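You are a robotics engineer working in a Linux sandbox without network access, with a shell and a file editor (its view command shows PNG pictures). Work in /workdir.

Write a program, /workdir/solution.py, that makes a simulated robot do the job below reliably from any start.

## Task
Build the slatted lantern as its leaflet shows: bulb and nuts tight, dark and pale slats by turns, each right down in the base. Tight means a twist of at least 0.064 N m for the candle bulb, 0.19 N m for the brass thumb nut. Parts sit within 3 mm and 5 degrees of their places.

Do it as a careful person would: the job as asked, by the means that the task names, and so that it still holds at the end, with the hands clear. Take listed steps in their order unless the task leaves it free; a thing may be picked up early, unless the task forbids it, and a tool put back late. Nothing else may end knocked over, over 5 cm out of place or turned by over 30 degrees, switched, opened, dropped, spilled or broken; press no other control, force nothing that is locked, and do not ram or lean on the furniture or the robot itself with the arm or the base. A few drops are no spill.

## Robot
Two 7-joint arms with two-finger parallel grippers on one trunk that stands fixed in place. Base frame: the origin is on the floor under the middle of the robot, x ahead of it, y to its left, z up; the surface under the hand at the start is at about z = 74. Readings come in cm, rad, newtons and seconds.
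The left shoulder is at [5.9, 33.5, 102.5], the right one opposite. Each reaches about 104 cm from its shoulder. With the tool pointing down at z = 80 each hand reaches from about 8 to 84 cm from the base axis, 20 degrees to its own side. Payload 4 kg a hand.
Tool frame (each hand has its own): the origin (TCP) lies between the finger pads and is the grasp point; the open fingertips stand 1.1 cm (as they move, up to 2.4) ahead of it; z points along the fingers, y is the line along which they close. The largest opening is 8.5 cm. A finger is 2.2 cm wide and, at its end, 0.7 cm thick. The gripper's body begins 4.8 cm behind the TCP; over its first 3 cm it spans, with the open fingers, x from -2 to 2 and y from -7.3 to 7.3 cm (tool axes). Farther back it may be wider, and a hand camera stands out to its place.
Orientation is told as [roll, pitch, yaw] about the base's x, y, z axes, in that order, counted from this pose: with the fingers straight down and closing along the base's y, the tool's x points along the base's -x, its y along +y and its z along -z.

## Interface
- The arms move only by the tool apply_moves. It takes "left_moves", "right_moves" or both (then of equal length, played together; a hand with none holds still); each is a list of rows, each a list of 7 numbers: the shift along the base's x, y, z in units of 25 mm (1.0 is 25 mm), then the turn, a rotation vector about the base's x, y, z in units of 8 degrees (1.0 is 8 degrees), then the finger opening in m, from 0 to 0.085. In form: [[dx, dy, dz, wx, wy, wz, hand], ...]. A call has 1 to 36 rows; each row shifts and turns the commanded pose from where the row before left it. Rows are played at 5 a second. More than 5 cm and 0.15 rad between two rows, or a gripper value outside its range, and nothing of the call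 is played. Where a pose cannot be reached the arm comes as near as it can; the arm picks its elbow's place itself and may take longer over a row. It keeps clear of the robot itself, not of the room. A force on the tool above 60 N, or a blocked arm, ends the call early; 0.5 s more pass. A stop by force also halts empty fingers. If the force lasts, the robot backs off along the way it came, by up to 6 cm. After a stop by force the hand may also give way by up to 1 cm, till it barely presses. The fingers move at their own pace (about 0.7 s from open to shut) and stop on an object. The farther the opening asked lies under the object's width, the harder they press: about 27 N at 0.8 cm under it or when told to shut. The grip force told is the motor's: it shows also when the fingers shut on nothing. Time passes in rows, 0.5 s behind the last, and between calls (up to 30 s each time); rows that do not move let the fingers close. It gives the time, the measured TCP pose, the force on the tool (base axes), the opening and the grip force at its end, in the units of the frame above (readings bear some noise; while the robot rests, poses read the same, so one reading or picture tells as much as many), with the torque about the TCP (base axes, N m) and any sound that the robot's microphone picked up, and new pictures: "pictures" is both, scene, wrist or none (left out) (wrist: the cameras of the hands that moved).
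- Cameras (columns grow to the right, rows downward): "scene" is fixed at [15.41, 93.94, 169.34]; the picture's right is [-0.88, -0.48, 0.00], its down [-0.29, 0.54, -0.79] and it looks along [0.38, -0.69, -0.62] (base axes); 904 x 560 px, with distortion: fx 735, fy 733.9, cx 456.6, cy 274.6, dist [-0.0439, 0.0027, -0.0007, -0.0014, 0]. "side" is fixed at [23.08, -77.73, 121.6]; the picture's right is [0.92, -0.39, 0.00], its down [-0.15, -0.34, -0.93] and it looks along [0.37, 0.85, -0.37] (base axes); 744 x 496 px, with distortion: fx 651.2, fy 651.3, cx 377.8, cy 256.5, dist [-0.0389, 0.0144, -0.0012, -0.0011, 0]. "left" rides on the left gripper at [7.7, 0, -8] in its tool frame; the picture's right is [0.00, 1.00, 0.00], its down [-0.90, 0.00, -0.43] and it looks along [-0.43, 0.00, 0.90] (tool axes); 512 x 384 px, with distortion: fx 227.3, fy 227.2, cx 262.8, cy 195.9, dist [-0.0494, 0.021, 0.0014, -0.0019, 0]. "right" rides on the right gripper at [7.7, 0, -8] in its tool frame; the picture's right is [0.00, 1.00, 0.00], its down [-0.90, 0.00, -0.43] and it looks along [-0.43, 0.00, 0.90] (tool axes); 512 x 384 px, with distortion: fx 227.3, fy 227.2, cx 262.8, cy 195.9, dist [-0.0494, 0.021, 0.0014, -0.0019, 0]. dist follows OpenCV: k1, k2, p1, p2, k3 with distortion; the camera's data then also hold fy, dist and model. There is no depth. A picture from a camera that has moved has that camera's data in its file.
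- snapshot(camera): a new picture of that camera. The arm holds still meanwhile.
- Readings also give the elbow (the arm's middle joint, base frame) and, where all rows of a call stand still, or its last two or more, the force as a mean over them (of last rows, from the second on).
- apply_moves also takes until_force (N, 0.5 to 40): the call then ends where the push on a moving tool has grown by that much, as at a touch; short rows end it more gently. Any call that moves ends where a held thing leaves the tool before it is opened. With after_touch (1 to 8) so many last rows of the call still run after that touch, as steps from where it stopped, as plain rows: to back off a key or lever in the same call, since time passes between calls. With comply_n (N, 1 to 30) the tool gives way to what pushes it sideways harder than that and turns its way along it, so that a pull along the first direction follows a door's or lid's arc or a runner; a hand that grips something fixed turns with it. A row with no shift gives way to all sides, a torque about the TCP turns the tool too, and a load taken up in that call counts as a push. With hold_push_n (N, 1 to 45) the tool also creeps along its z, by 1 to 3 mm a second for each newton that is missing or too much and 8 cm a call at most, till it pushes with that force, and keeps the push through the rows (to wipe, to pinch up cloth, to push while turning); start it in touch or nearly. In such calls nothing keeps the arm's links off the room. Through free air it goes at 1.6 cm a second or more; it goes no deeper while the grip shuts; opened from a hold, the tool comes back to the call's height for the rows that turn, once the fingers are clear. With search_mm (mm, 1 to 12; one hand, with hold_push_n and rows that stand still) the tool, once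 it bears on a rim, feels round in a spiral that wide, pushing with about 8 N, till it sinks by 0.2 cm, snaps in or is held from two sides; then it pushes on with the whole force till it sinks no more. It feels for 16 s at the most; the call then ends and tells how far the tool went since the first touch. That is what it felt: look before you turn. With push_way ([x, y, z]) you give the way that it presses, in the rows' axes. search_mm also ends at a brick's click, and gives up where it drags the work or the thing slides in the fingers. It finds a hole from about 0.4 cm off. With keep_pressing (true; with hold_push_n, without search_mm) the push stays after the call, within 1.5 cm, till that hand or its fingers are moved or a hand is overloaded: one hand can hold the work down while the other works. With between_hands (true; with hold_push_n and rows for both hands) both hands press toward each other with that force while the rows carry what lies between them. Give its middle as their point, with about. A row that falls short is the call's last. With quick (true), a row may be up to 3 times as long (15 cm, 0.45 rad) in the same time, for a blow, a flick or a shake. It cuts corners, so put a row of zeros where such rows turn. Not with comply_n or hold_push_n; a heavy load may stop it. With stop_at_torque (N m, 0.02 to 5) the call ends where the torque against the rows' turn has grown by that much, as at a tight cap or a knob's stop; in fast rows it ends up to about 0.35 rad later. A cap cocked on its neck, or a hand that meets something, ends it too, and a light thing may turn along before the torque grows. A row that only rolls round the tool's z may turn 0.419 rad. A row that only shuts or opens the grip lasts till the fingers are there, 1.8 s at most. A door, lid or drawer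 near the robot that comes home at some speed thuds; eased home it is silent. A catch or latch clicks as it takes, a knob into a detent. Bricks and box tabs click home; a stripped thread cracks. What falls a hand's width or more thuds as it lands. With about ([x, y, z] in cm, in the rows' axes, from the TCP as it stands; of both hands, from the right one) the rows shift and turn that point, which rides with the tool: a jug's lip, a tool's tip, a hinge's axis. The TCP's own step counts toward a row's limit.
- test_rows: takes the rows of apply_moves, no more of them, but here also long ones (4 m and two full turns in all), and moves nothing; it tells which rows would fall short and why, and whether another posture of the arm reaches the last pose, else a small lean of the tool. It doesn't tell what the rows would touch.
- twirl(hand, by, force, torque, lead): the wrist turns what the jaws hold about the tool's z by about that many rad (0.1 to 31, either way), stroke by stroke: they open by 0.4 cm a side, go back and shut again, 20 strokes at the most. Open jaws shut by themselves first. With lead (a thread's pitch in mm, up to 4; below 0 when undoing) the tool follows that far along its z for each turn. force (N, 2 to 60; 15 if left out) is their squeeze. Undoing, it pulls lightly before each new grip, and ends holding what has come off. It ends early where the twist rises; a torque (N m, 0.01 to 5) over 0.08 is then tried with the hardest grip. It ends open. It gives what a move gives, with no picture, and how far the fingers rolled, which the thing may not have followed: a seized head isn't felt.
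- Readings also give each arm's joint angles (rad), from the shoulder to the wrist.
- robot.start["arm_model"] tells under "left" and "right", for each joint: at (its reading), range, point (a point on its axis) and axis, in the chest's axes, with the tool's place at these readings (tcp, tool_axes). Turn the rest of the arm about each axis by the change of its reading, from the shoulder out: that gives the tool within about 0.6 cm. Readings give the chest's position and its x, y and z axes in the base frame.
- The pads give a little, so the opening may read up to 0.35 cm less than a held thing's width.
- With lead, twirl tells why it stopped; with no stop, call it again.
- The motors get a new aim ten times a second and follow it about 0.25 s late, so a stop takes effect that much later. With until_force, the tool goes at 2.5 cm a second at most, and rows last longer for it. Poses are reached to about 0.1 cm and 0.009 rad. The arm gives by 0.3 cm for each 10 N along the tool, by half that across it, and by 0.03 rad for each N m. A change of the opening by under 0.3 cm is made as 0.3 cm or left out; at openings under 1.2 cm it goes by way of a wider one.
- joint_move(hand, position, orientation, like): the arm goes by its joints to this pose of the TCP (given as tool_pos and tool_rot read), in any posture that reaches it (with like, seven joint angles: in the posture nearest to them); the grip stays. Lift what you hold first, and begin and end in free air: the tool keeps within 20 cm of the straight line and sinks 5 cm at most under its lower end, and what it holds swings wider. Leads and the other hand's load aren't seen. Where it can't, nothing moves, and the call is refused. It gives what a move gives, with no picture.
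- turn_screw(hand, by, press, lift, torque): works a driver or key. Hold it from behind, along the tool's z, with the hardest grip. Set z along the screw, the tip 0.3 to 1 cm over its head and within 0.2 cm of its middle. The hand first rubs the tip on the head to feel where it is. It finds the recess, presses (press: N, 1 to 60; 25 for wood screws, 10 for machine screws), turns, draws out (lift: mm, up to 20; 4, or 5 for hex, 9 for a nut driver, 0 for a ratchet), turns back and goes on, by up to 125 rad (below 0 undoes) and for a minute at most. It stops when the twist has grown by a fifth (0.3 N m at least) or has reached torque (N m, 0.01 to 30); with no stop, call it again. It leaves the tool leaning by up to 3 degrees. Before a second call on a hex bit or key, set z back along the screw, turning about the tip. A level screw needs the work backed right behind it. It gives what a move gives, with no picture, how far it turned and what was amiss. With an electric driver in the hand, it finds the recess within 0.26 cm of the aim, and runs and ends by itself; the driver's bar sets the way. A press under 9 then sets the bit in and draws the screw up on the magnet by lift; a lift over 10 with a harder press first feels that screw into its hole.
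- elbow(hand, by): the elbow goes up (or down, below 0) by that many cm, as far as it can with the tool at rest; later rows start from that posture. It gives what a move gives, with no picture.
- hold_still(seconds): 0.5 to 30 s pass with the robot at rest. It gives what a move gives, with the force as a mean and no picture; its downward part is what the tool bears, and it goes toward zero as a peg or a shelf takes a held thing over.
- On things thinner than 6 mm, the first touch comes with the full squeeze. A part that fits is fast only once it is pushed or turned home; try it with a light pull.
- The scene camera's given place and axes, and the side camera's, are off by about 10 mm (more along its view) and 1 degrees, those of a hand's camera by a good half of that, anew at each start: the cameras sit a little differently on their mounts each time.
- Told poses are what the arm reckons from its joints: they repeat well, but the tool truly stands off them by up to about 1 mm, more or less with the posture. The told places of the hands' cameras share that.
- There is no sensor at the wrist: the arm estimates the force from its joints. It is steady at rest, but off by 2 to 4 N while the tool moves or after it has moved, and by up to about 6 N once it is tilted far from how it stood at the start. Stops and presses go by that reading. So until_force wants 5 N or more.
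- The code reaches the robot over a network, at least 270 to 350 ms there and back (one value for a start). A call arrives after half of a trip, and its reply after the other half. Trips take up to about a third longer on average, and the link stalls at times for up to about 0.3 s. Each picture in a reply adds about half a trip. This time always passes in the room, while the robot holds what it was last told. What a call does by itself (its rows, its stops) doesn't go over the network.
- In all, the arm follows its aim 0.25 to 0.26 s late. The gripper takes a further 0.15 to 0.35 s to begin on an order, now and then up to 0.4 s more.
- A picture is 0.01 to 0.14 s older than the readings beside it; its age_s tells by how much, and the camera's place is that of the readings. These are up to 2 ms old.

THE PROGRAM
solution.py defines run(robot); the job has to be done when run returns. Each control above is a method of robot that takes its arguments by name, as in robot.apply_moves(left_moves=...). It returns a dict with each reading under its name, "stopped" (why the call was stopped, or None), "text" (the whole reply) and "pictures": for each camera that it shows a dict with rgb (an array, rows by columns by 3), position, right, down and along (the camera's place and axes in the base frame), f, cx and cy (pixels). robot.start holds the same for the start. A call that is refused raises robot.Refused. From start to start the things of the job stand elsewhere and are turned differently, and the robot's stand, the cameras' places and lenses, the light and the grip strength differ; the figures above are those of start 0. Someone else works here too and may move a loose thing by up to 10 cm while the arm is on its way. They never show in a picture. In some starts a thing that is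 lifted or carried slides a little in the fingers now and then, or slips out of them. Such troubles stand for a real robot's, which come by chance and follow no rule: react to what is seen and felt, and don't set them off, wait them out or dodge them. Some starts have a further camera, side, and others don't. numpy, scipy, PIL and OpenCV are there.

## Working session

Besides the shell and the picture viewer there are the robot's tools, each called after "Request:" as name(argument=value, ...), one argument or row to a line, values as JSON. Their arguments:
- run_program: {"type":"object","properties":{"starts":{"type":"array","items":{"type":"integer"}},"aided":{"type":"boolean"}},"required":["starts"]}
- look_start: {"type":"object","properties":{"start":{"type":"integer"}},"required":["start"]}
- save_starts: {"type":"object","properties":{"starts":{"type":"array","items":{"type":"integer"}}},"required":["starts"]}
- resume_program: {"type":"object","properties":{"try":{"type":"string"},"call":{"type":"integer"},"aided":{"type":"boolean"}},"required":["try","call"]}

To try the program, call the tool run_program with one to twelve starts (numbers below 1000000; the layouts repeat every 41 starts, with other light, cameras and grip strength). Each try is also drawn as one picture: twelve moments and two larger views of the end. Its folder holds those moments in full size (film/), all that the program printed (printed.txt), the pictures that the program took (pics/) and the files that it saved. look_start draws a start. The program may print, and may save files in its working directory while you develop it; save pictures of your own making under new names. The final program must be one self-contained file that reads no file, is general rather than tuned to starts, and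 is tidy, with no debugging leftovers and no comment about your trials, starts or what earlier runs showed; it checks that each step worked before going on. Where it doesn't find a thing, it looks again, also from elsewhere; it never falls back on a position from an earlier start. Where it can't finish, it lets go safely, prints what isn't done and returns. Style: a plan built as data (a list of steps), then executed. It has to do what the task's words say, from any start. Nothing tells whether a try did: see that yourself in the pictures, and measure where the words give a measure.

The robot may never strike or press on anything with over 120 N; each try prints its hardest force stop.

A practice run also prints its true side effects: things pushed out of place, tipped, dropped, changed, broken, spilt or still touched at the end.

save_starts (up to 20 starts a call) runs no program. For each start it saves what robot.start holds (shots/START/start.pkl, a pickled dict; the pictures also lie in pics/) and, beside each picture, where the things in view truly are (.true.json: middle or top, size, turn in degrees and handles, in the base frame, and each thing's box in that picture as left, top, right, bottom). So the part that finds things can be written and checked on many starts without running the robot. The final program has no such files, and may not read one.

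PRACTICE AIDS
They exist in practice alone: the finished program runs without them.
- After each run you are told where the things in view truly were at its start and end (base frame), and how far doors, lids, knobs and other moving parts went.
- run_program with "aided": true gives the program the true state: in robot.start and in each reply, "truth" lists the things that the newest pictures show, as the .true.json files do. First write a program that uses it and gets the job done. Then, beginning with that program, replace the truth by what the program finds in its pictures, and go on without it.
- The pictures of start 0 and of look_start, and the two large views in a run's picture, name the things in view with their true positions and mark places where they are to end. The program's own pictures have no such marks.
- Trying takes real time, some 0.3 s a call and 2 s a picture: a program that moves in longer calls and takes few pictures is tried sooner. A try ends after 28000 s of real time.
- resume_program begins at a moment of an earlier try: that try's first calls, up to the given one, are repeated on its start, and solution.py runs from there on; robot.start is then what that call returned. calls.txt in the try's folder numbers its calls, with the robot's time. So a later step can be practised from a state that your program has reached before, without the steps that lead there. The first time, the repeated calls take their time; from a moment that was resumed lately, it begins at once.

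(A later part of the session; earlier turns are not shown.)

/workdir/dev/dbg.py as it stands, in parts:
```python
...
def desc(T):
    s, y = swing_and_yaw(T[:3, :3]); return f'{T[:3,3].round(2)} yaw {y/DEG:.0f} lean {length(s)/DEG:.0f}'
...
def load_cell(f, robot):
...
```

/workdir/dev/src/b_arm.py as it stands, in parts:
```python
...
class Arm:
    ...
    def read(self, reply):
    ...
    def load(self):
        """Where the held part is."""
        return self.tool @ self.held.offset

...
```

View /workdir/v/rs.png

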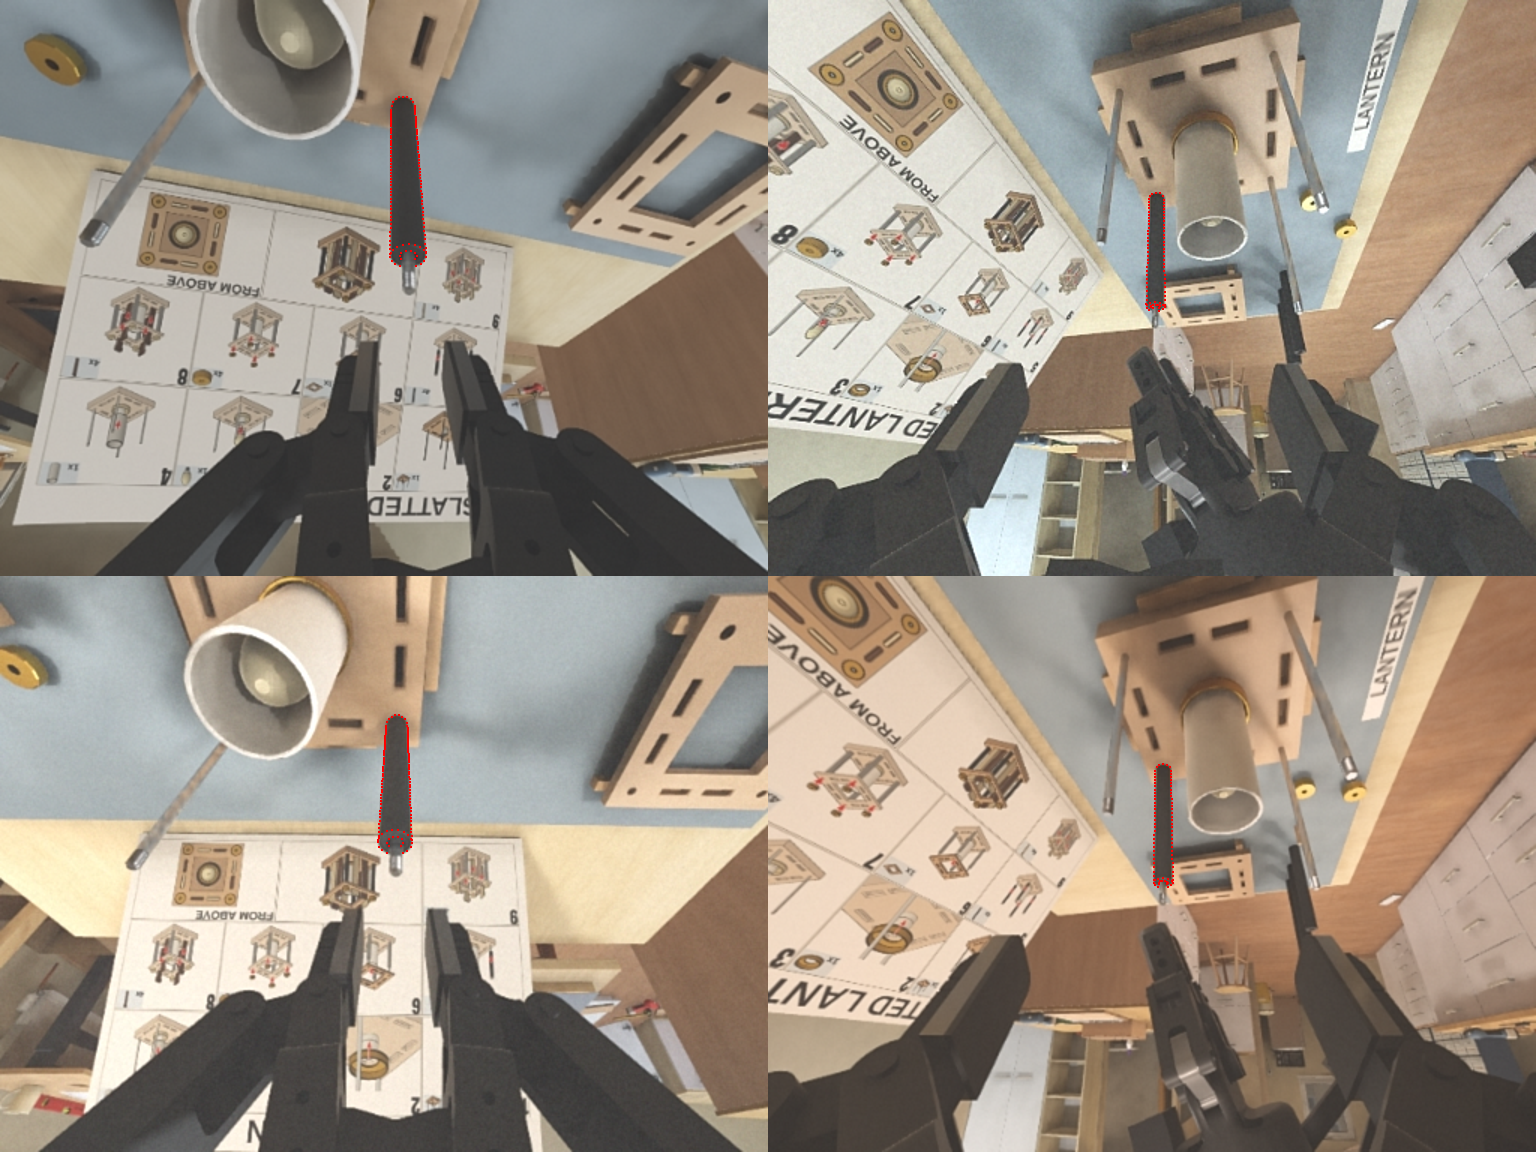

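```bash
cd /workdir/runs; sed -n 1,40p 014_start11/log.txt | cut -c1-200 | grep -v "^      "; grep -h "joint [0-9] at its end" */moves.txt | sed 's/.*\(joint [0-9] at its end\).*/\1/' | sort | uniq -c;  grep -h "out of reach" 014_start{4,5,11}/moves.txt | cut -c1-330 | head
```

```text
STEP 0 call 0 t=0.0 real 0: find the parts
    survey cpu 31 lantern [66.95  0.93 77.58] ax [0. 0.] tilt 0.0 hd -0.0
STEP 1 call 21 t=29.3 real 88: collar over the socket
    pick 21 left [75.71 16.8  77.52] yaw 15 lean 15 held [-0.31  0.    2.34] yaw 0 lean 15 open 7.46 cost 0.31
    sight 23 l brass collar: [76.03 16.95 75.18] ax [0. 0.] tilt 0.0 hd 0.0 moved [ 0.03  0.07 -0.  ] 0.0deg merit 0.82 agr 0.82 seen 1.00 cpu 0.1
    sight 25 l brass collar: [76.16 16.95 75.2 ] ax [-0.2 -0.1] tilt 0.2 hd 0.0 moved [ 0.13 -0.    0.02] 0.2deg merit 0.80 agr 0.80 seen 1.00 cpu 0.1
    sight 31 l brass collar: [66.94  0.86 95.4 ] ax [ 1.  -0.4] tilt 1.1 hd -0.0 moved [-0.13 -0.03  0.07] 1.2deg merit 0.45 agr 0.71 seen 1.00 cpu 0.1
    watch 32 [69.84 -9.99 96.08] yaw 104 lean 20 cpu 0.3
    sight 35 lr brass collar: [66.76  0.9  81.06] ax [2.9 0.2] tilt 2.9 hd -0.1 moved [-0.08 -0.01 -0.09] 2.0deg merit 0.52 agr 0.60 seen 1.52 cpu 0.3
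    steer 36 x1 miss [-0.01  0.03  0.  ] ax [0.41 0.34] tool [66.74  1.01 83.52] yaw 0 lean 18
    lower 37 short 0.01 miss [-0.02 -0.04] f [1.5 1.3 3.9] op 5.63 
    sight 39 lr brass collar: [66.85  0.87 77.62] ax [ 2.2 -0. ] tilt 2.2 hd -0.1 moved [-0.08 -0.01  0.03] 1.9deg merit 0.37 agr 0.41 seen 1.20 cpu 0.3
    sight 43 lr brass collar: [66.91  0.92 77.59] ax [-0.1  0.2] tilt 0.2 hd -0.1 moved [-0.04 -0.01  0.01] 0.2deg merit 0.55 agr 0.68 seen 1.80 cpu 0.2
STEP 2 call 43 t=99.3 real 165: bulb into the socket
    pick 43 right [ 62.9  -16.87  81.69] yaw 150 lean 1 held [0.   0.   6.49] yaw 0 lean 0 open 5.25 cost 3.00
    sight 45 r candle bulb: [ 62.96 -16.91  75.2 ] ax [-0.6  0.4] tilt 0.7 hd -0.0 moved [-0.02  0.01  0.  ] 0.1deg merit 0.80 agr 0.80 seen 1.00 cpu 0.1
    sight 47 r candle bulb: [ 62.89 -16.87  75.2 ] ax [-0.2  0.2] tilt 0.3 hd -0.0 moved [-0.07  0.04 -0.  ] 0.4deg merit 0.67 agr 0.67 seen 1.00 cpu 0.1
    sight 54 r candle bulb: [67.69  1.06 95.08] ax [-7.5 -2. ] tilt 7.8 hd -15.3 moved [-0.05 -0.31  0.02] 2.1deg merit 0.57 agr 0.57 seen 1.00 cpu 0.1
    watch 55 [51.63  0.87 95.46] yaw -0 lean 35 cpu 0.2
    sight 58 lr candle bulb: [66.86  0.58 81.21] ax [-0.5  2.3] tilt 2.4 hd -15.1 moved [-0.05  0.08  0.01] 0.5deg merit 0.66 agr 0.66 seen 1.91 cpu 0.3 | brass collar off [-0.03  0.    0.01] -0.0
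    steer 63 x5 miss [-0.06  0.03 -0.08] ax [-0.06  0.05] tool [67.06  0.92 87.65] yaw -15 lean 2
    sight 65 lr candle bulb: [66.92  0.93 81.1 ] ax [-0.3  0.1] tilt 0.3 hd -15.1 moved [ 0.03 -0.02  0.01] 0.2deg merit 0.67 agr 0.67 seen 1.90 cpu 0.3 | brass collar off [-0.04 -0.    0.01] -0.0
    steer 65 x0 miss [-0.03  0.01 -0.08] ax [-0.27  0.14] tool [67.06  0.92 87.65] yaw -15 lean 2
    lower 66 short 0.04 miss [0.02 0.  ] f [-0.1  0.6  6.4] op 3.47 
    sight 68 lr candle bulb: [67.    0.94 79.6 ] ax [-0.7  0. ] tilt 0.7 hd -15.2 moved [ 0.03  0.01 -0.02] 0.5deg merit 0.68 agr 0.68 seen 1.63 cpu 0.3 | brass collar off [-0.04 -0.    0.01] -0.0
STEP 3 call 68 t=144.2 real 220: screw the bulb tight
    twirl 69 fingers rolled: 17.802 | strokes: 6 ['stopped', 'text', 'time', 'chest position', 'chest axes', 'fingers rolled', 'strokes', 'pictures']
    twirl 70 fingers rolled: 0.733 | strokes: 2 | stopped: the twist at the wrist rose to the torque asked for ['stopped', 'text', 'time', 'chest position', 'chest axes', 'fingers rolled', 'strokes', 
    sight 73 lr candle bulb: [66.93  1.   78.78] ax [ 0.1 -0.6] tilt 0.6 hd -15.2 moved [-0.02  0.07  0.1 ] 0.6deg merit 0.74 agr 0.74 seen 1.78 cpu 0.2 | brass collar off [-0.02 -0.01  0.  ] 0.0
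STEP 4 call 73 t=241.9 real 442: shade into the collar
    pick 73 left [51.75 18.56 85.83] yaw 0 lean 15 held [-0.23  0.   10.65] yaw 0 lean 15 open 6.8 cost 0.18
      9 joint 1 at its end
```

```bash
cd /workdir/dev; cat > t28.py <<'EOF'
exec(open('rs.py').read().split("if __name__")[0])
for run in ['014_start10','014_start4','014_start5','014_start11']:
    for f in sorted(glob.glob(f'/workdir/runs/{run}/state_*.pkl')):
        c=load_cell(f,None); print(run,f[-6:-4],*[f'{desc(a.tool)} {a.joints} {a.elbow}' for a in c.arms],sep=' | ')
EOF
python t28.py; grep -v snap /workdir/runs/014_start10/moves.txt | sed -n 1,30p | cut -c1-300
```

```text
014_start10 | 00 | [ 45.2   8.6 111.5] yaw 0 lean 0 [ 0.34  0.38 -0.35  1.19  0.13  1.59  2.48] [ 20.7   28.42 141.6 ] | [ 43.  -33.4 106.8] yaw 0 lean 0 [ 2.1  -0.68  1.37  1.66  0.67  1.63  2.4 ] [ 20.19 -54.91 135.52]
014_start10 | 01 | [ 56.  24. 109.] yaw -25 lean 8 [-0.23  0.8  -1.15  0.87  0.66  1.92  2.99] [ 34.9   40.71 132.09] | [ 56. -44. 109.] yaw -0 lean 20 [ 2.21 -1.05  1.35  1.01  0.84  1.9   2.77] [ 28.51 -61.31 124.12]
014_start10 | 02 | [ 52.9  18.9 112. ] yaw -25 lean 8 [-0.15  0.77 -1.23  0.86  0.66  1.98  2.86] [ 34.39  38.21 133.09] | [ 63.4  -4.  100.6] yaw -65 lean 14 [ 3.06 -1.03  1.66  1.09  1.15  1.53  0.99] [ 41.71 -34.62 124.8 ]
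014_start10 | 03 | [ 52.9  18.9 112. ] yaw -25 lean 8 [-0.15  0.77 -1.23  0.86  0.66  1.98  2.86] [ 34.39  38.21 133.09] | [ 63.4  -4.  100.6] yaw -65 lean 14 [ 3.06 -1.03  1.66  1.09  1.15  1.53  0.99] [ 41.71 -34.62 124.8 ]
014_start4 | 00 | [ 51.8  16.3 101.7] yaw 0 lean 0 [-0.04  0.53 -0.65  1.35  0.32  1.36  2.53] [ 26.89  34.49 139.  ] | [ 43.1 -16.1 107.3] yaw 0 lean 0 [-0.16  0.33 -0.82  1.48  0.24  1.43  2.48] [ 18.99 -35.92 142.41]
014_start4 | 01 | [ 56.  24. 109.] yaw -25 lean 8 [-0.23  0.8  -1.14  0.87  0.65  1.91  3.  ] [ 34.7   40.81 132.3 ] | [ 56.1 -44.  109.1] yaw 0 lean 20 [-0.85  0.8  -1.17  0.96  0.38  1.72  3.06] [ 25.   -55.79 132.29]
014_start4 | 02 | [66.6  0.8 97.4] yaw -0 lean 19 [ 0.26  0.93 -0.89  0.94  0.96  1.35  2.18] [ 38.51  25.28 128.09] | [ 71.  -13.8  92.3] yaw 105 lean 35 [-0.01  1.15 -0.19  0.5  -0.42  1.62 -1.38] [ 44.31 -33.9  119.79]
014_start4 | 03 | [52.   1.3 95.6] yaw 0 lean 35 [ 0.3   0.58 -0.81  1.78  1.24  0.96  1.4 ] [ 27.9  26.8 137.9] | [67.   1.  86.1] yaw -15 lean 0 [ 0.39  1.21 -0.61  0.47  0.56  1.54  2.23] [ 42.59 -18.71 117.69]
014_start4 | 04 | [52.   1.3 95.6] yaw 0 lean 35 [ 0.3   0.58 -0.81  1.78  1.24  0.96  1.4 ] [ 27.9  26.8 137.9] | [67.   1.  97.4] yaw -128 lean 5 [ 0.48  1.02 -0.13  0.43  0.12  1.6   0.37] [ 38.   -16.79 124.38]
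014_start4 | 05 | [66.8  0.9 97.3] yaw -0 lean 15 [ 0.27  0.93 -0.81  0.86  0.83  1.37  2.27] [ 38.49  24.82 127.9 ] | [ 67.  -14.2  98.8] yaw 90 lean 35 [-0.05  0.81 -0.14  1.   -0.52  1.33 -1.5 ] [ 36.41 -35.01 131.49]
014_start4 | 06 | [72.2  7.  96.5] yaw 16 lean 43 [ 0.41  0.77 -0.36  1.3   1.13  0.93  1.6 ] [ 32.92  21.89 132.8 ] | [ 68.8  -7.7 102.1] yaw 75 lean 35 [ 0.17  0.73  0.07  1.05 -0.65  1.19 -1.76] [ 33.71 -28.9  133.89]
014_start4 | 07 | [72.2  7.  96.5] yaw 16 lean 43 [ 0.41  0.77 -0.36  1.3   1.13  0.93  1.6 ] [ 32.92  21.89 132.8 ] | [ 68.8  -7.7 102.1] yaw 75 lean 35 [ 0.17  0.73  0.07  1.05 -0.65  1.19 -1.76] [ 33.71 -28.9  133.89]
014_start5 | 00 | [ 46.   29.  109.4] yaw 0 lean 0 [-0.52  0.32 -0.86  1.44  0.24  1.5   2.81] [ 16.59  39.99 142.59] | [ 32.9 -55.1 106.3] yaw 0 lean 0 [-0.47  0.09  0.24  1.71 -0.02  1.34 -2.42] [  9.4  -35.42 144.38]
014_start5 | 01 | [ 56.1  24.  109. ] yaw -25 lean 8 [-0.23  0.8  -1.14  0.86  0.64  1.91  3.  ] [ 34.71  40.69 132.19] | [ 56. -44. 109.] yaw -1 lean 20 [-0.84  0.79 -1.16  0.96  0.37  1.72  3.06] [ 25.1  -55.71 132.4 ]
014_start5 | 02 | [66.7  6.1 97.5] yaw 0 lean 18 [ 0.1   0.87 -0.92  1.09  0.91  1.26  2.2 ] [ 37.69  30.7  130.11] | [70.9 -8.6 92.4] yaw 105 lean 35 [ 0.06  1.16 -0.19  0.47 -0.43  1.59 -1.45] [ 44.6  -31.09 119.19]
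014_start5 | 03 | [67.2  6.1 86. ] yaw 15 lean 2 [ 0.18  1.19 -0.91  0.67  0.81  1.53  2.18] [ 44.41  26.6  118.48] | [52.1  6.2 95.5] yaw 0 lean 35 [ 0.49  0.69 -0.76  1.58  1.22  1.07  1.42] [ 29.59 -21.31 135.29]
014_start5 | 04 | [67.1  6.  97.4] yaw 79 lean 0 [ 0.36  1.03 -0.26  0.44  0.22  1.7   1.29] [ 39.79  20.81 124.41] | [52.1  6.2 95.5] yaw 0 lean 35 [ 0.49  0.69 -0.76  1.58  1.22  1.07  1.42] [ 29.59 -21.31 135.29]
014_start5 | 05 | [66.9  6.1 97.1] yaw -0 lean 20 [ 0.27  0.73 -0.44  1.15  0.55  1.05  2.37] [ 33.1   26.11 133.9 ] | [66.9 -9.1 98.9] yaw 90 lean 35 [ 0.03  0.82 -0.16  0.99 -0.51  1.28 -1.58] [ 36.7  -32.61 131.29]
014_start5 | 06 | [ 72.4  11.4 103.1] yaw 15 lean 23 [ 0.18  0.83 -0.68  0.86  0.83  1.35  2.16] [ 36.48  28.1  131.  ] | [ 69.1  -2.9 101.6] yaw 75 lean 35 [ 0.23  0.76  0.03  1.   -0.61  1.15 -1.85] [ 34.39 -26.9  132.89]
014_start5 | 07 | [71.5 -7.7 97.2] yaw -15 lean 22 [ 0.42  1.04 -0.73  0.63  0.82  1.27  2.56] [ 39.2   19.1  124.29] | [ 69.3 -19.   95.7] yaw 75 lean 20 [ 0.14  0.79  0.18  1.01 -0.48  1.27 -1.73] [ 35.9 -29.3 131.9]
014_start11 | 00 | [ 49.9  21.6 101.6] yaw -0 lean 0 [-0.43  0.66 -1.23  1.47  0.62  1.44  2.34] [ 28.6  44.5 136.1] | [ 42.3 -18.1 110.7] yaw 0 lean 0 [-0.34  0.33 -1.03  1.43  0.28  1.54  2.47] [ 18.01 -38.2  142.52]
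014_start11 | 01 | [ 56.   24.1 109. ] yaw -25 lean 8 [-0.26  0.85 -1.3   0.86  0.76  1.96  2.94] [ 36.1  41.9 130.6] | [ 56.  -44.  108.9] yaw 0 lean 20 [-0.85  0.8  -1.17  0.96  0.38  1.72  3.06] [ 24.89 -55.91 132.3 ]
014_start11 | 02 | [66.7  0.9 97.3] yaw -0 lean 18 [ 0.2   0.96 -1.02  0.95  1.03  1.38  2.15] [ 39.79  27.1  126.91] | [ 69.8 -10.   96.1] yaw 104 lean 20 [ 0.18  1.05 -0.06  0.47 -0.29  1.64 -1.55] [ 42.01 -27.02 123.5 ]
014_start11 | 03 | [51.6  0.9 95.5] yaw -0 lean 35 [ 0.25  0.63 -0.93  1.78  1.3   1.04  1.36] [ 29.9   27.72 136.7 ] | [67.1  0.9 86.2] yaw -15 lean 2 [ 0.36  1.19 -0.62  0.52  0.54  1.5   2.23] [ 42.72 -19.91 118.39]
014_start11 | 04 | [51.6  0.9 95.5] yaw -0 lean 35 [ 0.25  0.63 -0.93  1.78  1.3   1.04  1.36] [ 29.9   27.72 136.7 ] | [67.   1.  97.5] yaw -129 lean 5 [ 0.47  1.03 -0.16  0.41  0.11  1.62  0.36] [ 38.52 -17.3  124.01]
014_start11 | 05 | [66.7  1.  97.6] yaw -0 lean 15 [ 0.22  0.97 -0.99  0.88  0.96  1.42  2.22] [ 39.81  26.41 126.7 ] | [ 66.9 -14.3  99.2] yaw 90 lean 35 [-0.05  0.81 -0.15  1.   -0.51  1.33 -1.51] [ 36.3  -35.1  131.59]
014_start11 | 06 | [72.7  6.8 95. ] yaw -13 lean 24 [ 0.04  0.92 -0.85  1.08  0.87  1.04  2.52] [ 39.11  32.52 128.4 ] | [ 68.9  -8.  103.2] yaw 75 lean 35 [ 0.16  0.72  0.06  1.02 -0.64  1.22 -1.78] [ 33.61 -29.08 134.  ]
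014_start11 | 07 | [ 71.6 -13.9  97.6] yaw -30 lean 28 [ 0.45  1.07 -0.81  0.6   0.88  1.18  2.76] [ 39.41  17.61 122.91] | [ 69.2 -24.9  96. ] yaw 75 lean 20 [ 0.06  0.79  0.22  1.02 -0.52  1.31 -1.62] [ 35.81 -31.8  132.12]
1 t=3.0 apply_moves l 10  [ 56.02  44.1  108.94] yaw 0 lean 20 f [1.4, -0.7, 0.6] tq [0.31, 0.31, -0.13] op 8.53 sq 0.0 q7 3.06 
1 t=3.0 apply_moves r 10  [ 55.99 -23.96 108.99] yaw 25 lean 8 f [-0.4, -1.8, -2.7] tq [0.23, 0.04, -0.05] op 8.53 sq 0.1 q7 2.871 
4 t=7.0 apply_moves l 12  [ 64.27  32.25 107.42] yaw 62 lean 18 f [0.5, 0.0, 0.0] tq [0.01, 0.16, -0.01] op 8.53 sq 0.2 q7 1.871 right hand out of reach, approached as far as the arm can: row 10 (row 10: joint 1 at its end (1 is at the shoulder); short by 1.3 cm and 0.052 rad)
4 t=7.0 apply_moves r 12  [ 59.88  -3.31 108.08] yaw -27 lean 15 f [-0.2, 1.4, -4.1] tq [-0.14, -0.1, -0.03] op 8.53 sq 0.0 q7 1.682 right hand out of reach, approached as far as the arm can: row 10 (row 10: joint 1 at its end (1 is at the shoulder); short by 1.3 cm and 0.052 rad)
7 t=11.5 apply_moves l 13  [ 62.94  38.04 107.93] yaw 150 lean 20 f [-1.0, 1.0, 3.1] tq [-0.05, 0.01, 0.02] op 8.53 sq 0.0 q7 0.483 
7 t=11.5 apply_moves r 13  [ 65.98  -5.93 107.01] yaw -100 lean 32 f [-1.1, -1.1, -3.8] tq [0.16, -0.13, -0.14] op 8.53 sq 0.1 q7 0.557 
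10 t=16.3 apply_moves l 14  [ 63.01  14.93 108.  ] yaw 180 lean 25 f [1.5, 1.4, 0.3] tq [-0.17, 0.4, -0.03] op 8.53 sq 0.0 q7 -0.565 
10 t=16.3 apply_moves r 14  [ 63.01 -15.05 107.99] yaw 180 lean 25 f [-0.9, -0.9, -1.3] tq [0.03, 0.0, -0.1] op 8.53 sq 0.1 q7 -0.784 
13 t=21.0 apply_moves l 14  [ 65.96   6.   106.96] yaw 100 lean 32 f [2.0, -0.1, 1.7] tq [0.19, 0.4, -0.1] op 8.53 sq 0.0 q7 0.86 
13 t=21.0 apply_moves r 14  [ 63.04 -38.   107.97] yaw -150 lean 20 f [0.6, -3.4, -2.5] tq [0.35, 0.14, 0.09] op 8.53 sq 0.1 q7 0.194 
16 t=25.2 apply_moves l 11  [ 60.     2.01 107.97] yaw 30 lean 16 f [1.7, 0.8, 2.1] tq [-0.11, 0.4, 0.12] op 8.53 sq 0.0 q7 1.768 
16 t=25.2 apply_moves r 11  [ 66.   -29.98 106.95] yaw -75 lean 19 f [-0.6, -0.3, -1.0] tq [-0.09, -0.12, -0.08] op 8.53 sq 0.0 q7 1.326 
19 t=29.5 apply_moves l 12  [ 56.04  24.03 108.98] yaw -25 lean 8 f [2.9, -0.9, 0.0] tq [0.26, 0.46, -0.03] op 8.53 sq 0.1 q7 2.986 
19 t=29.5 apply_moves r 12  [ 56.04 -44.04 109.05] yaw -0 lean 20 f [-1.0, 0.7, -0.4] tq [-0.23, -0.1, -0.1] op 8.53 sq 0.1 q7 2.775 
22 t=63.0 apply_moves r 14  [ 63.93  -4.3  100.34] yaw 11 lean 14 f [-0.4, -0.7, -2.2] tq [0.01, -0.08, -0.05] op 7.53 sq 0.1 q7 2.332 right hand out of reach, approached as far as the arm can: row 11 (row 11: joint 1 at its end (1 is at the shoulder); short by 1.7 cm and 0.017 rad)
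23 t=64.0 apply_moves l 1  [ 55.96  24.01 110.94] yaw -25 lean 8 f [3.4, -1.4, -0.3] tq [0.4, 0.58, -0.18] op 8.53 sq 0.0 q7 3.012 
24 t=65.0 apply_moves r 1  [ 64.05  -4.48 101.43] yaw 11 lean 14 f [1.0, -0.9, -3.2] tq [0.02, 0.03, -0.01] op 7.53 sq 0.2 q7 2.34 right hand out of reach, approached as far as the arm can: row 1 (row 1: joint 1 at its end (1 is at the shoulder); short by 1.0 cm and 0.017 rad)
25 t=71.1 apply_moves l 26  [ 53.46  36.21 109.45] yaw 172 lean 11 f [1.6, -1.6, 0.6] tq [0.38, 0.4, -0.05] op 8.53 sq 0.0 q7 0.155 
26 t=77.0 apply_moves l 25  [ 50.93  47.99 107.87] yaw 0 lean 20 f [3.4, -2.0, 0.7] tq [0.46, 0.49, 0.01] op 8.53 sq 0.1 q7 -2.536 
27 t=79.7 apply_moves r 6  [ 51.05 -19.97 107.92] yaw 25 lean 8 f [0.3, 1.1, -0.7] tq [-0.17, -0.08, 0.03] op 8.53 sq 0.0 q7 2.623 
30 t=83.8 apply_moves l 36  [ 53.27  44.68 107.34] yaw -67 lean 19 f [3.0, 0.5, 0.6] tq [0.1, 0.48, -0.11] op 8.53 sq 0.1 q7 -1.506 right hand out of reach, approached as far as the arm can: row 9 (row 9: joint 1 at its end (1 is at the shoulder); short by 1.2 cm and 0.052 rad)
30 t=83.8 apply_moves r 36  [ 54.38  -1.32 107.08] yaw -22 lean 13 f [-0.2, -0.9, -1.7] tq [0.01, -0.01, -0.08] op 8.53 sq 0.1 q7 1.616 right hand out of reach, approached as far as the arm can: row 9 (row 9: joint 1 at its end (1 is at the shoulder); short by 1.2 cm and 0.052 rad)
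31 t=85.0 apply_moves l 2  [ 53.8   43.87 107.23] yaw -82 lean 15 f [0.5, -0.3, -0.6] tq [0.15, 0.22, 0.13] op 8.53 sq 0.1 q7 -1.319 
31 t=85.0 apply_moves r 2  [ 54.38  -1.35 107.08] yaw -22 lean 13 f [0.4, -0.8, -1.4] tq [0.01, 0.14, -0.05] op 8.53 sq 0.1 q7 1.616 
34 t=90.7 apply_moves l 19  [ 58.02  41.96 107.11] yaw 150 lean 20 f [0.1, 0.2, -0.4] tq [0.01, 0.15, -0.09] op 8.53 sq 0.1 q7 0.609 
34 t=90.7 apply_moves r 19  [ 61.01  -1.99 106.02] yaw -100 lean 32 f [0.3, -1.4, -3.7] tq [0.22, -0.09, 0.06] op 8.53 sq 0.0 q7 0.4 
37 t=95.3 apply_moves l 14  [ 57.96  19.   106.95] yaw 180 lean 25 f [-0.7, 0.2, 0.1] tq [0.0, -0.02, 0.02] op 8.53 sq 0.1 q7 -0.45 
37 t=95.3 apply_moves r 14  [ 58.02 -11.02 106.99] yaw 180 lean 25 f [1.5, -0.4, -2.3] tq [-0.1, 0.24, -0.07] op 8.53 sq 0.0 q7 -0.976 
40 t=100.0 apply_moves l 14  [ 61.09  10.06 105.95] yaw 100 lean 32 f [1.0, 1.0, 0.1] tq [0.04, 0.24, 0.07] op 8.53 sq 0.0 q7 1.126 
40 t=100.0 apply_moves r 14  [ 57.99 -33.91 107.  ] yaw -150 lean 20 f [2.2, -2.7, -1.0] tq [0.19, 0.26, 0.04] op 8.53 sq 0.1 q7 0.01 
```

```bash
cd /workdir/dev; python - <<'EOF'
import pickle,glob,numpy as np
np.set_printoptions(precision=2,suppress=True,linewidth=200)
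for f in sorted(glob.glob('/workdir/shots/*/start.pkl'),key=lambda f:int(f.split('/')[-2])):
    s=pickle.load(open(f,'rb'))
    print(f.split('/')[-2],*[f"{np.array(s[k+'_tool_pos']).round(0)} {np.array(s[k+'_joint angles'])}" for k in ('left','right')],np.array(s['chest position']))
EOF
```

```text
0 [ 48.  25. 102.] [-0.14  0.36 -0.46  1.56  0.16  1.26  2.8 ] [ 50. -22. 106.] [-0.41  0.55 -1.12  1.37  0.49  1.51  2.47] [ -0.01   0.02 102.49]
1 [ 48.  25. 108.] [-0.07  0.31 -0.36  1.41  0.11  1.45  2.85] [ 40. -66. 102.] [-0.6   0.41  0.28  1.42 -0.11  1.32 -2.26] [  0.    -0.01 102.49]
2 [ 48.  25. 108.] [-0.45  0.43 -0.98  1.39  0.36  1.5   2.63] [ 33. -55. 106.] [-0.41  0.1   0.3   1.72 -0.03  1.32 -2.42] [ -0.01  -0.01 102.48]
3 [ 44.  12. 106.] [ 0.11  0.36 -0.56  1.44  0.19  1.4   2.47] [ 49. -23. 104.] [-0.46  0.56 -1.13  1.46  0.51  1.44  2.46] [ -0.02   0.01 102.46]
4 [ 52.  16. 102.] [-0.04  0.53 -0.65  1.35  0.32  1.36  2.53] [ 43. -16. 107.] [-0.16  0.33 -0.82  1.48  0.24  1.43  2.48] [  0.     0.01 102.47]
5 [ 46.  29. 109.] [-0.52  0.32 -0.86  1.44  0.24  1.5   2.81] [ 33. -55. 106.] [-0.47  0.09  0.24  1.71 -0.02  1.34 -2.42] [ -0.01  -0.   102.48]
6 [ 49.  24. 107.] [-0.06  0.33 -0.37  1.4   0.12  1.44  2.83] [ 48. -25. 103.] [-0.54  0.58 -1.21  1.51  0.54  1.43  2.44] [  0.01  -0.02 102.5 ]
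7 [ 51.  18. 102.] [-0.18  0.56 -0.85  1.39  0.42  1.38  2.47] [ 49. -25. 106.] [-0.5   0.51 -1.12  1.45  0.46  1.47  2.52] [  0.01   0.   102.48]
8 [ 43.  17. 111.] [-0.14  0.27 -0.74  1.4   0.18  1.54  2.56] [ 50. -21. 105.] [-0.33  0.52 -0.98  1.38  0.43  1.46  2.51] [ -0.02   0.   102.49]
9 [ 43.  16. 107.] [-0.02  0.29 -0.61  1.48  0.17  1.42  2.55] [ 30. -58. 108.] [-0.79  0.09  0.01  1.66 -0.    1.39 -2.34] [ -0.02  -0.01 102.46]
10 [ 45.   9. 112.] [ 0.34  0.38 -0.35  1.19  0.13  1.59  2.48] [ 43. -33. 107.] [ 2.1  -0.68  1.37  1.66  0.67  1.63  2.4 ] [  0.01   0.01 102.46]
11 [ 50.  22. 102.] [-0.43  0.66 -1.23  1.47  0.62  1.44  2.34] [ 42. -18. 111.] [-0.34  0.33 -1.03  1.43  0.28  1.54  2.47] [  0.     0.01 102.48]
12 [ 48.  25. 106.] [-0.17  0.34 -0.51  1.44  0.17  1.4   2.8 ] [ 42. -19. 109.] [-0.25  0.27 -0.84  1.49  0.2   1.47  2.56] [ -0.     0.01 102.48]
13 [ 46.  28. 109.] [-0.67  0.47 -1.24  1.43  0.44  1.55  2.6 ] [ 43. -16. 105.] [-0.11  0.33 -0.74  1.53  0.23  1.37  2.49] [  0.     0.02 102.49]
14 [ 49.  23. 107.] [-0.14  0.36 -0.53  1.39  0.18  1.44  2.76] [ 42. -18. 111.] [-0.26  0.28 -0.87  1.44  0.21  1.52  2.54] [  0.01  -0.   102.49]
15 [ 49.  24. 103.] [-0.51  0.62 -1.26  1.48  0.59  1.47  2.39] [ 49. -24. 107.] [-0.47  0.53 -1.15  1.39  0.48  1.52  2.5 ] [ -0.01  -0.01 102.48]
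16 [ 42.  20. 108.] [-0.04  0.2  -0.49  1.54  0.09  1.43  2.68] [ 41. -20. 107.] [-0.53  0.39 -1.25  1.57  0.37  1.46  2.4 ] [  0.     0.01 102.48]
17 [ 50.  22. 104.] [-0.42  0.61 -1.2   1.41  0.57  1.49  2.39] [ 50. -21. 102.] [-0.33  0.55 -0.97  1.46  0.45  1.37  2.48] [ -0.01  -0.01 102.48]
18 [ 50.  22. 105.] [-0.43  0.6  -1.2   1.41  0.56  1.5   2.4 ] [ 30. -58. 106.] [-0.81  0.1  -0.    1.7   0.    1.35 -2.34] [  0.     0.01 102.49]
19 [ 44.  13. 111.] [ 0.07  0.34 -0.62  1.3   0.2   1.56  2.48] [ 49. -24. 102.] [-0.46  0.54 -1.08  1.51  0.48  1.38  2.48] [  0.    -0.   102.48]
20 [ 49.  23. 104.] [-0.31  0.46 -0.85  1.44  0.34  1.4   2.6 ] [ 49. -23. 105.] [-0.41  0.51 -1.03  1.43  0.44  1.44  2.52] [  0.01   0.02 102.49]
21 [ 51.  19. 101.] [-0.07  0.47 -0.56  1.43  0.25  1.31  2.63] [ 51. -35. 103.] [ 0.68  0.52  1.16  1.52 -0.48  1.42 -2.63] [ -0.    -0.02 102.49]
22 [ 47.  27. 107.] [-0.14  0.27 -0.37  1.48  0.1   1.41  2.91] [ 44. -14. 112.] [ 0.04  0.31 -0.6   1.31  0.17  1.57  2.52] [  0.01   0.02 102.47]
23 [ 49.  23. 106.] [-0.04  0.35 -0.37  1.41  0.13  1.41  2.8 ] [ 49. -24. 106.] [-0.48  0.55 -1.18  1.41  0.51  1.51  2.47] [ -0.01  -0.01 102.48]
24 [ 40.  22. 110.] [-0.02  0.12 -0.36  1.57  0.04  1.46  2.8 ] [ 32. -56. 109.] [-0.57  0.09  0.17  1.64 -0.01  1.42 -2.4 ] [  0.   -0.  102.5]
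25 [ 45.  10. 109.] [ 0.27  0.38 -0.41  1.3   0.15  1.5   2.47] [ 49. -24. 104.] [-0.53  0.59 -1.24  1.48  0.56  1.46  2.42] [  0.01   0.01 102.47]
26 [ 49.  23. 102.] [-0.22  0.44 -0.69  1.49  0.28  1.32  2.65] [ 42. -18. 112.] [-0.22  0.28 -0.82  1.4   0.2   1.55  2.55] [  0.     0.01 102.48]
27 [ 50.  22. 105.] [-0.14  0.4  -0.58  1.4   0.22  1.4   2.7 ] [ 30. -58. 107.] [-0.78  0.09  0.02  1.67 -0.    1.38 -2.35] [ -0.01   0.   102.47]
28 [ 42.  18. 110.] [-0.07  0.24 -0.61  1.45  0.14  1.49  2.6 ] [ 48. -26. 103.] [-0.57  0.57 -1.24  1.52  0.55  1.44  2.45] [  0.    -0.02 102.5 ]
29 [ 42.  19. 110.] [-0.42  0.35 -1.12  1.48  0.31  1.51  2.45] [ 32. -56. 107.] [-0.6   0.09  0.15  1.68 -0.02  1.37 -2.39] [  0.     0.01 102.47]
30 [ 43.  15. 110.] [ 0.02  0.29 -0.59  1.4   0.16  1.5   2.55] [ 45. -30. 111.] [-0.77  0.47 -1.36  1.41  0.46  1.62  2.6 ] [ -0.02  -0.01 102.48]
31 [ 43.  17. 111.] [-0.07  0.25 -0.63  1.4   0.15  1.54  2.59] [ 32. -56. 106.] [-0.58  0.1   0.17  1.71 -0.02  1.33 -2.39] [  0.     0.01 102.48]
32 [ 50.  21. 105.] [-0.2   0.46 -0.74  1.38  0.31  1.41  2.61] [ 48. -25. 101.] [-0.49  0.53 -1.08  1.54  0.48  1.35  2.5 ] [  0.    -0.01 102.47]
33 [ 45.   7. 110.] [ 0.35  0.4  -0.36  1.22  0.14  1.55  2.46] [ 48. -40. 105.] [ 0.49  0.38  0.95  1.51 -0.31  1.41 -2.66] [  0.02  -0.01 102.5 ]
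34 [ 52.  16. 102.] [-0.02  0.54 -0.65  1.32  0.32  1.38  2.52] [ 43. -16. 105.] [-0.13  0.35 -0.79  1.52  0.25  1.37  2.46] [ -0.02  -0.   102.5 ]
35 [ 45.  30. 109.] [-0.74  0.41 -1.22  1.46  0.39  1.53  2.67] [ 33. -54. 105.] [-0.32  0.1   0.39  1.74 -0.04  1.31 -2.43] [  0.02   0.   102.47]
36 [ 42.  19. 112.] [-0.01  0.19 -0.47  1.44  0.09  1.53  2.69] [ 48. -26. 102.] [-0.56  0.58 -1.22  1.56  0.56  1.39  2.44] [  0.     0.   102.48]
37 [ 51.  19. 101.] [-0.13  0.49 -0.67  1.44  0.31  1.31  2.58] [ 49. -24. 106.] [-0.47  0.56 -1.18  1.4   0.51  1.52  2.46] [  0.    -0.   102.49]
38 [ 44.  12. 107.] [ 0.08  0.37 -0.62  1.41  0.21  1.44  2.45] [ 47. -27. 107.] [-0.63  0.51 -1.24  1.48  0.48  1.5   2.54] [ -0.01   0.   102.49]
39 [ 54.   6. 110.] [ 0.39  0.62 -0.28  0.85  0.16  1.69  2.54] [ 49. -39. 105.] [ 0.52  0.41  0.98  1.5  -0.34  1.42 -2.67] [ -0.01   0.01 102.48]
```

```bash
cd /workdir/runs; for r in 014_start5 014_start11; do sed -n '/^STEP 4/,/RECOVER/p' $r/log.txt | cut -c1-190 | grep -v "^      "; done; grep -v snap 014_start4/moves.txt | awk '$1>=105 && $1<=120' | cut -c1-330
```

```text
STEP 4 call 71 t=264.4 real 472: shade into the collar
    pick 71 left [75.73 22.86 85.71] yaw 30 lean 20 held [-0.3   0.   10.62] yaw 0 lean 20 open 6.8 cost 0.20
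    sight 73 l opal shade: [76.05 23.04 75.11] ax [-0.1 -0.1] tilt 0.1 hd -0.0 moved [0.06 0.03 0.02] 0.1deg merit 0.81 agr 0.81 seen 1.00 cpu 0.1
    sight 75 l opal shade: [76.04 23.03 75.13] ax [-0.2 -0.2] tilt 0.3 hd -0.0 moved [-0.01 -0.01  0.02] 0.2deg merit 0.59 agr 0.59 seen 1.00 cpu 0.1
    sight 82 l opal shade: [67.13  6.08 95.19] ax [-0.1  0.1] tilt 0.1 hd 0.3 moved [ 0.   -0.04  0.08] 0.1deg merit 0.63 agr 0.63 seen 1.00 cpu 0.1
    watch 84 [66.86 -9.07 98.86] yaw 90 lean 35 cpu 0.3
    sight 87 lr opal shade: [66.97  6.21 88.07] ax [-0.1  0.2] tilt 0.3 hd -0.2 moved [-0.06  0.08  0.01] 0.1deg merit 0.72 agr 0.72 seen 1.80 cpu 0.4 | brass collar off [-0.01  0.06  0.  ] 
    steer 89 x2 miss [ 0.04 -0.02 -0.03] ax [0.04 0.25] tool [66.93  6.1  98.49] yaw -0 lean 20
    lower 90 short 0.19 miss [0.04 0.01] f [-2.5 -1.3  7.1] op 5.02 
    sight 92 lr opal shade: [67.18  6.14 77.84] ax [-0.2 -0.1] tilt 0.3 hd -0.1 moved [ 0.04 -0.   -0.09] 0.2deg merit 0.73 agr 0.73 seen 1.42 cpu 0.4 | brass collar off [0.01 0.05 0.01] 0.0
    sight 96 lr opal shade: [67.23  6.14 77.88] ax [-0.7  0. ] tilt 0.7 hd -0.1 moved [0.12 0.02 0.14] 0.7deg merit 0.82 agr 0.82 seen 1.84 cpu 0.2 | brass collar off [-0.01  0.05  0.  ] 0.0
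STEP 5 call 96 t=311.6 real 533: sleeve onto the far left rod
    pick 96 left [58.14 28.48 88.22] yaw 15 lean 20 held [-0.41  0.   12.94] yaw 0 lean 20 open 3.35 cost 0.52
    sight 98 l corner sleeve: [58.62 28.55 75.28] ax [-0.2 -0.1] tilt 0.3 hd -0.0 moved [ 0.08 -0.05 -0.  ] 0.3deg merit 0.88 agr 0.88 seen 1.00 cpu 0.1
    sight 100 l corner sleeve: [58.63 28.58 75.27] ax [-0.5 -0.1] tilt 0.5 hd -0.0 moved [ 0.01  0.03 -0.01] 0.2deg merit 0.85 agr 0.85 seen 1.00 cpu 0.1
    sight 106 l corner sleeve: [72.92 11.93 95.01] ax [-0.1 -0.1] tilt 0.1 hd 0.3 moved [-0.06  0.   -0.01] 0.1deg merit 0.73 agr 0.73 seen 1.00 cpu 0.1
    watch 107 [ 68.97  -2.84 101.61] yaw 75 lean 35 cpu 0.1
    sight 110 lr corner sleeve: [72.75 12.02 92.81] ax [0.7 0.1] tilt 0.7 hd -0.1 moved [-0.06  0.16 -0.05] 0.6deg merit 0.78 agr 0.78 seen 1.78 cpu 0.3 | brass collar off [-0.    0.07  0.  
    steer 112 x2 miss [ 0.02 -0.03  0.02] ax [0.28 0.19] tool [ 72.45  11.77 105.84] yaw -0 lean 20
    lower 113 short 0.09 miss [ 0.04 -0.08] f [-3.5 -0.8  6.1] op 1.48 
    sight 115 lr corner sleeve: [72.95 11.79 77.62] ax [0.2 0.2] tilt 0.3 hd -0.1 moved [0.02 0.   0.04] 0.1deg merit 0.15 agr 0.77 seen 1.60 cpu 0.3 | brass collar off [-0.03  0.08 -0.  ] 0
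    sight 119 lr corner sleeve: [72.97 11.8  77.56] ax [-0.2  0.1] tilt 0.2 hd -0.1 moved [ 0.07 -0.08  0.07] 0.2deg merit 0.17 agr 0.86 seen 1.89 cpu 0.2 | brass collar off [ 0.    0.07 -0.
sleeve onto the far left rod: the corner sleeve is not seen in its place
  RECOVER 119
STEP 4 call 73 t=241.9 real 442: shade into the collar
    pick 73 left [51.75 18.56 85.83] yaw 0 lean 15 held [-0.23  0.   10.65] yaw 0 lean 15 open 6.8 cost 0.18
    sight 75 l opal shade: [52.08 18.52 75.2 ] ax [0.1 0.1] tilt 0.1 hd 0.0 moved [ 0.1  -0.04  0.02] 0.1deg merit 0.79 agr 0.79 seen 1.00 cpu 0.1
    sight 77 l opal shade: [52.12 18.5  75.25] ax [-0.1  0. ] tilt 0.2 hd -0.0 moved [ 0.04 -0.01  0.05] 0.2deg merit 0.78 agr 0.78 seen 1.00 cpu 0.1
    sight 84 l opal shade: [66.9   0.95 95.24] ax [-0.2 -0.2] tilt 0.3 hd 0.1 moved [-0.1  -0.    0.09] 0.3deg merit 0.67 agr 0.67 seen 1.00 cpu 0.1
    watch 86 [ 66.9  -14.31  99.16] yaw 90 lean 35 cpu 0.3
    sight 89 lr opal shade: [66.83  0.82 88.06] ax [-0.2 -0.4] tilt 0.5 hd -0.4 moved [ 0.03 -0.04 -0.05] 0.0deg merit 0.72 agr 0.72 seen 1.81 cpu 0.4 | brass collar off [-0.03  0.03  0.  ] 
    steer 90 x1 miss [0.01 0.01 0.06] ax [-0.32  0.12] tool [66.68  1.08 98.73] yaw -0 lean 15
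    lower 91 short 0.17 miss [0.09 0.03] f [ 1.3 -0.2  1.5] op 5.01 TOUCH
    sight 93 lr opal shade: [66.98  0.99 77.96] ax [-0.2 -0. ] tilt 0.2 hd -0.4 moved [-0.03  0.01 -0.05] 0.2deg merit 0.75 agr 0.75 seen 1.42 cpu 0.3 | brass collar off [-0.03  0.01  0.01] 
    sight 97 lr opal shade: [66.9   0.98 77.94] ax [-0.2 -0. ] tilt 0.2 hd -0.4 moved [-0.02  0.04  0.11] 0.2deg merit 0.82 agr 0.82 seen 1.76 cpu 0.2 | brass collar off [-0.05  0.02  0.01] 
STEP 5 call 97 t=290.3 real 506: sleeve onto the far left rod
    pick 97 left [57.89 23.29 88.13] yaw 15 lean 30 held [-0.6   0.   12.85] yaw 0 lean 30 open 3.35 cost 0.59
    sight 99 l corner sleeve: [58.56 23.43 75.28] ax [-0.2 -0.1] tilt 0.2 hd -0.0 moved [ 0.1  -0.04 -0.  ] 0.2deg merit 0.91 agr 0.91 seen 1.00 cpu 0.1
    sight 101 l corner sleeve: [58.6  23.4  75.28] ax [-0.1 -0. ] tilt 0.1 hd -0.0 moved [ 0.03 -0.02  0.  ] 0.2deg merit 0.87 agr 0.87 seen 1.00 cpu 0.1
    sight 107 l corner sleeve: [72.71  6.69 95.19] ax [0.1 0.2] tilt 0.2 hd 15.0 moved [0.02 0.02 0.05] 0.2deg merit 0.72 agr 0.72 seen 1.00 cpu 0.1
    watch 108 [ 68.79  -7.93 101.67] yaw 75 lean 35 cpu 0.1
    sight 111 lr corner sleeve: [72.68  6.53 93.08] ax [0.8 0.3] tilt 0.8 hd 15.0 moved [-0.13 -0.08  0.12] 0.7deg merit 0.79 agr 0.79 seen 1.68 cpu 0.3 | brass collar off [-0.02  0.02  0.  
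    steer 112 x1 miss [-0.01  0.06 -0.04] ax [0.22 0.17] tool [ 72.17   6.72 105.59] yaw 15 lean 30
    lower 113 short 0.28 miss [0.08 0.02] f [ 0.7 -1.3  1.2] op 1.51 TOUCH
    sight 115 lr corner sleeve: [72.81  6.78 77.69] ax [-0.1 -0.1] tilt 0.1 hd 15.1 moved [-0.03  0.04 -0.16] 0.3deg merit 0.17 agr 0.86 seen 1.51 cpu 0.3 | brass collar off [-0.03  0.01  0.
    sight 119 lr corner sleeve: [72.82  6.78 77.65] ax [-0.2 -0.1] tilt 0.2 hd 15.0 moved [0.06 0.06 0.07] 0.2deg merit 0.17 agr 0.86 seen 1.91 cpu 0.2 | brass collar off [-0.03  0.02  0.  ]
sleeve onto the far left rod: the corner sleeve is not seen in its place
  RECOVER 119
106 t=312.1 apply_moves r 3  [ 68.86  -7.72 101.96] yaw 75 lean 35 f [-0.2, -1.0, 0.6] tq [-0.01, 0.07, -0.18] op 8.51 sq 0.0 q7 -1.805 
107 t=314.4 apply_moves l 3  [ 72.22   6.56 105.85] yaw 15 lean 30 f [0.7, -1.6, -0.8] tq [0.35, -0.05, 0.15] op 1.51 sq 19.7 q7 2.059 
110 t=316.7 apply_moves l 1  [ 72.29   6.67 105.65] yaw 15 lean 30 f [-0.3, -2.6, -1.3] tq [0.5, -0.29, 0.13] op 1.51 sq 19.8 q7 2.039 
111 t=317.8 apply_moves l 1  [ 72.15   6.6  105.7 ] yaw 15 lean 30 f [1.6, -1.3, -1.3] tq [0.4, -0.05, 0.1] op 1.51 sq 19.9 q7 2.033 
112 t=320.0 apply_moves l 31 {'until_force': 8} [ 72.17   6.56 104.49] yaw 15 lean 30 f [-0.2, -2.5, 0.1] tq [0.45, -0.24, 0.2] op 1.48 sq 19.6 q7 2.012 stopped in row 7 (left hand): the force on the tool changed by as much as was asked; the commanded pose now lies on the row's line, as far along as the tool got
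115 t=322.4 apply_moves l 1  [ 72.27   6.51 105.06] yaw 15 lean 30 f [0.6, -2.6, -1.9] tq [0.52, -0.07, 0.05] op 1.48 sq 19.8 q7 2.028 
116 t=329.7 apply_moves l 30 {'until_force': 11} [72.27  6.57 90.48] yaw 15 lean 30 f [-1.2, -1.1, 5.0] tq [0.29, -0.02, 0.11] op 1.48 sq 19.2 q7 1.766 
119 t=333.0 apply_moves l 1  [72.27  6.59 90.47] yaw 15 lean 30 f [0.5, -1.1, 0.2] tq [0.2, -0.07, 0.05] op 2.44 sq 0.0 q7 1.768 
120 t=334.8 apply_moves l 4  [72.25  6.59 97.36] yaw 15 lean 30 f [0.5, -1.7, -1.9] tq [0.44, -0.14, -0.1] op 2.44 sq 0.0 q7 1.89 
```

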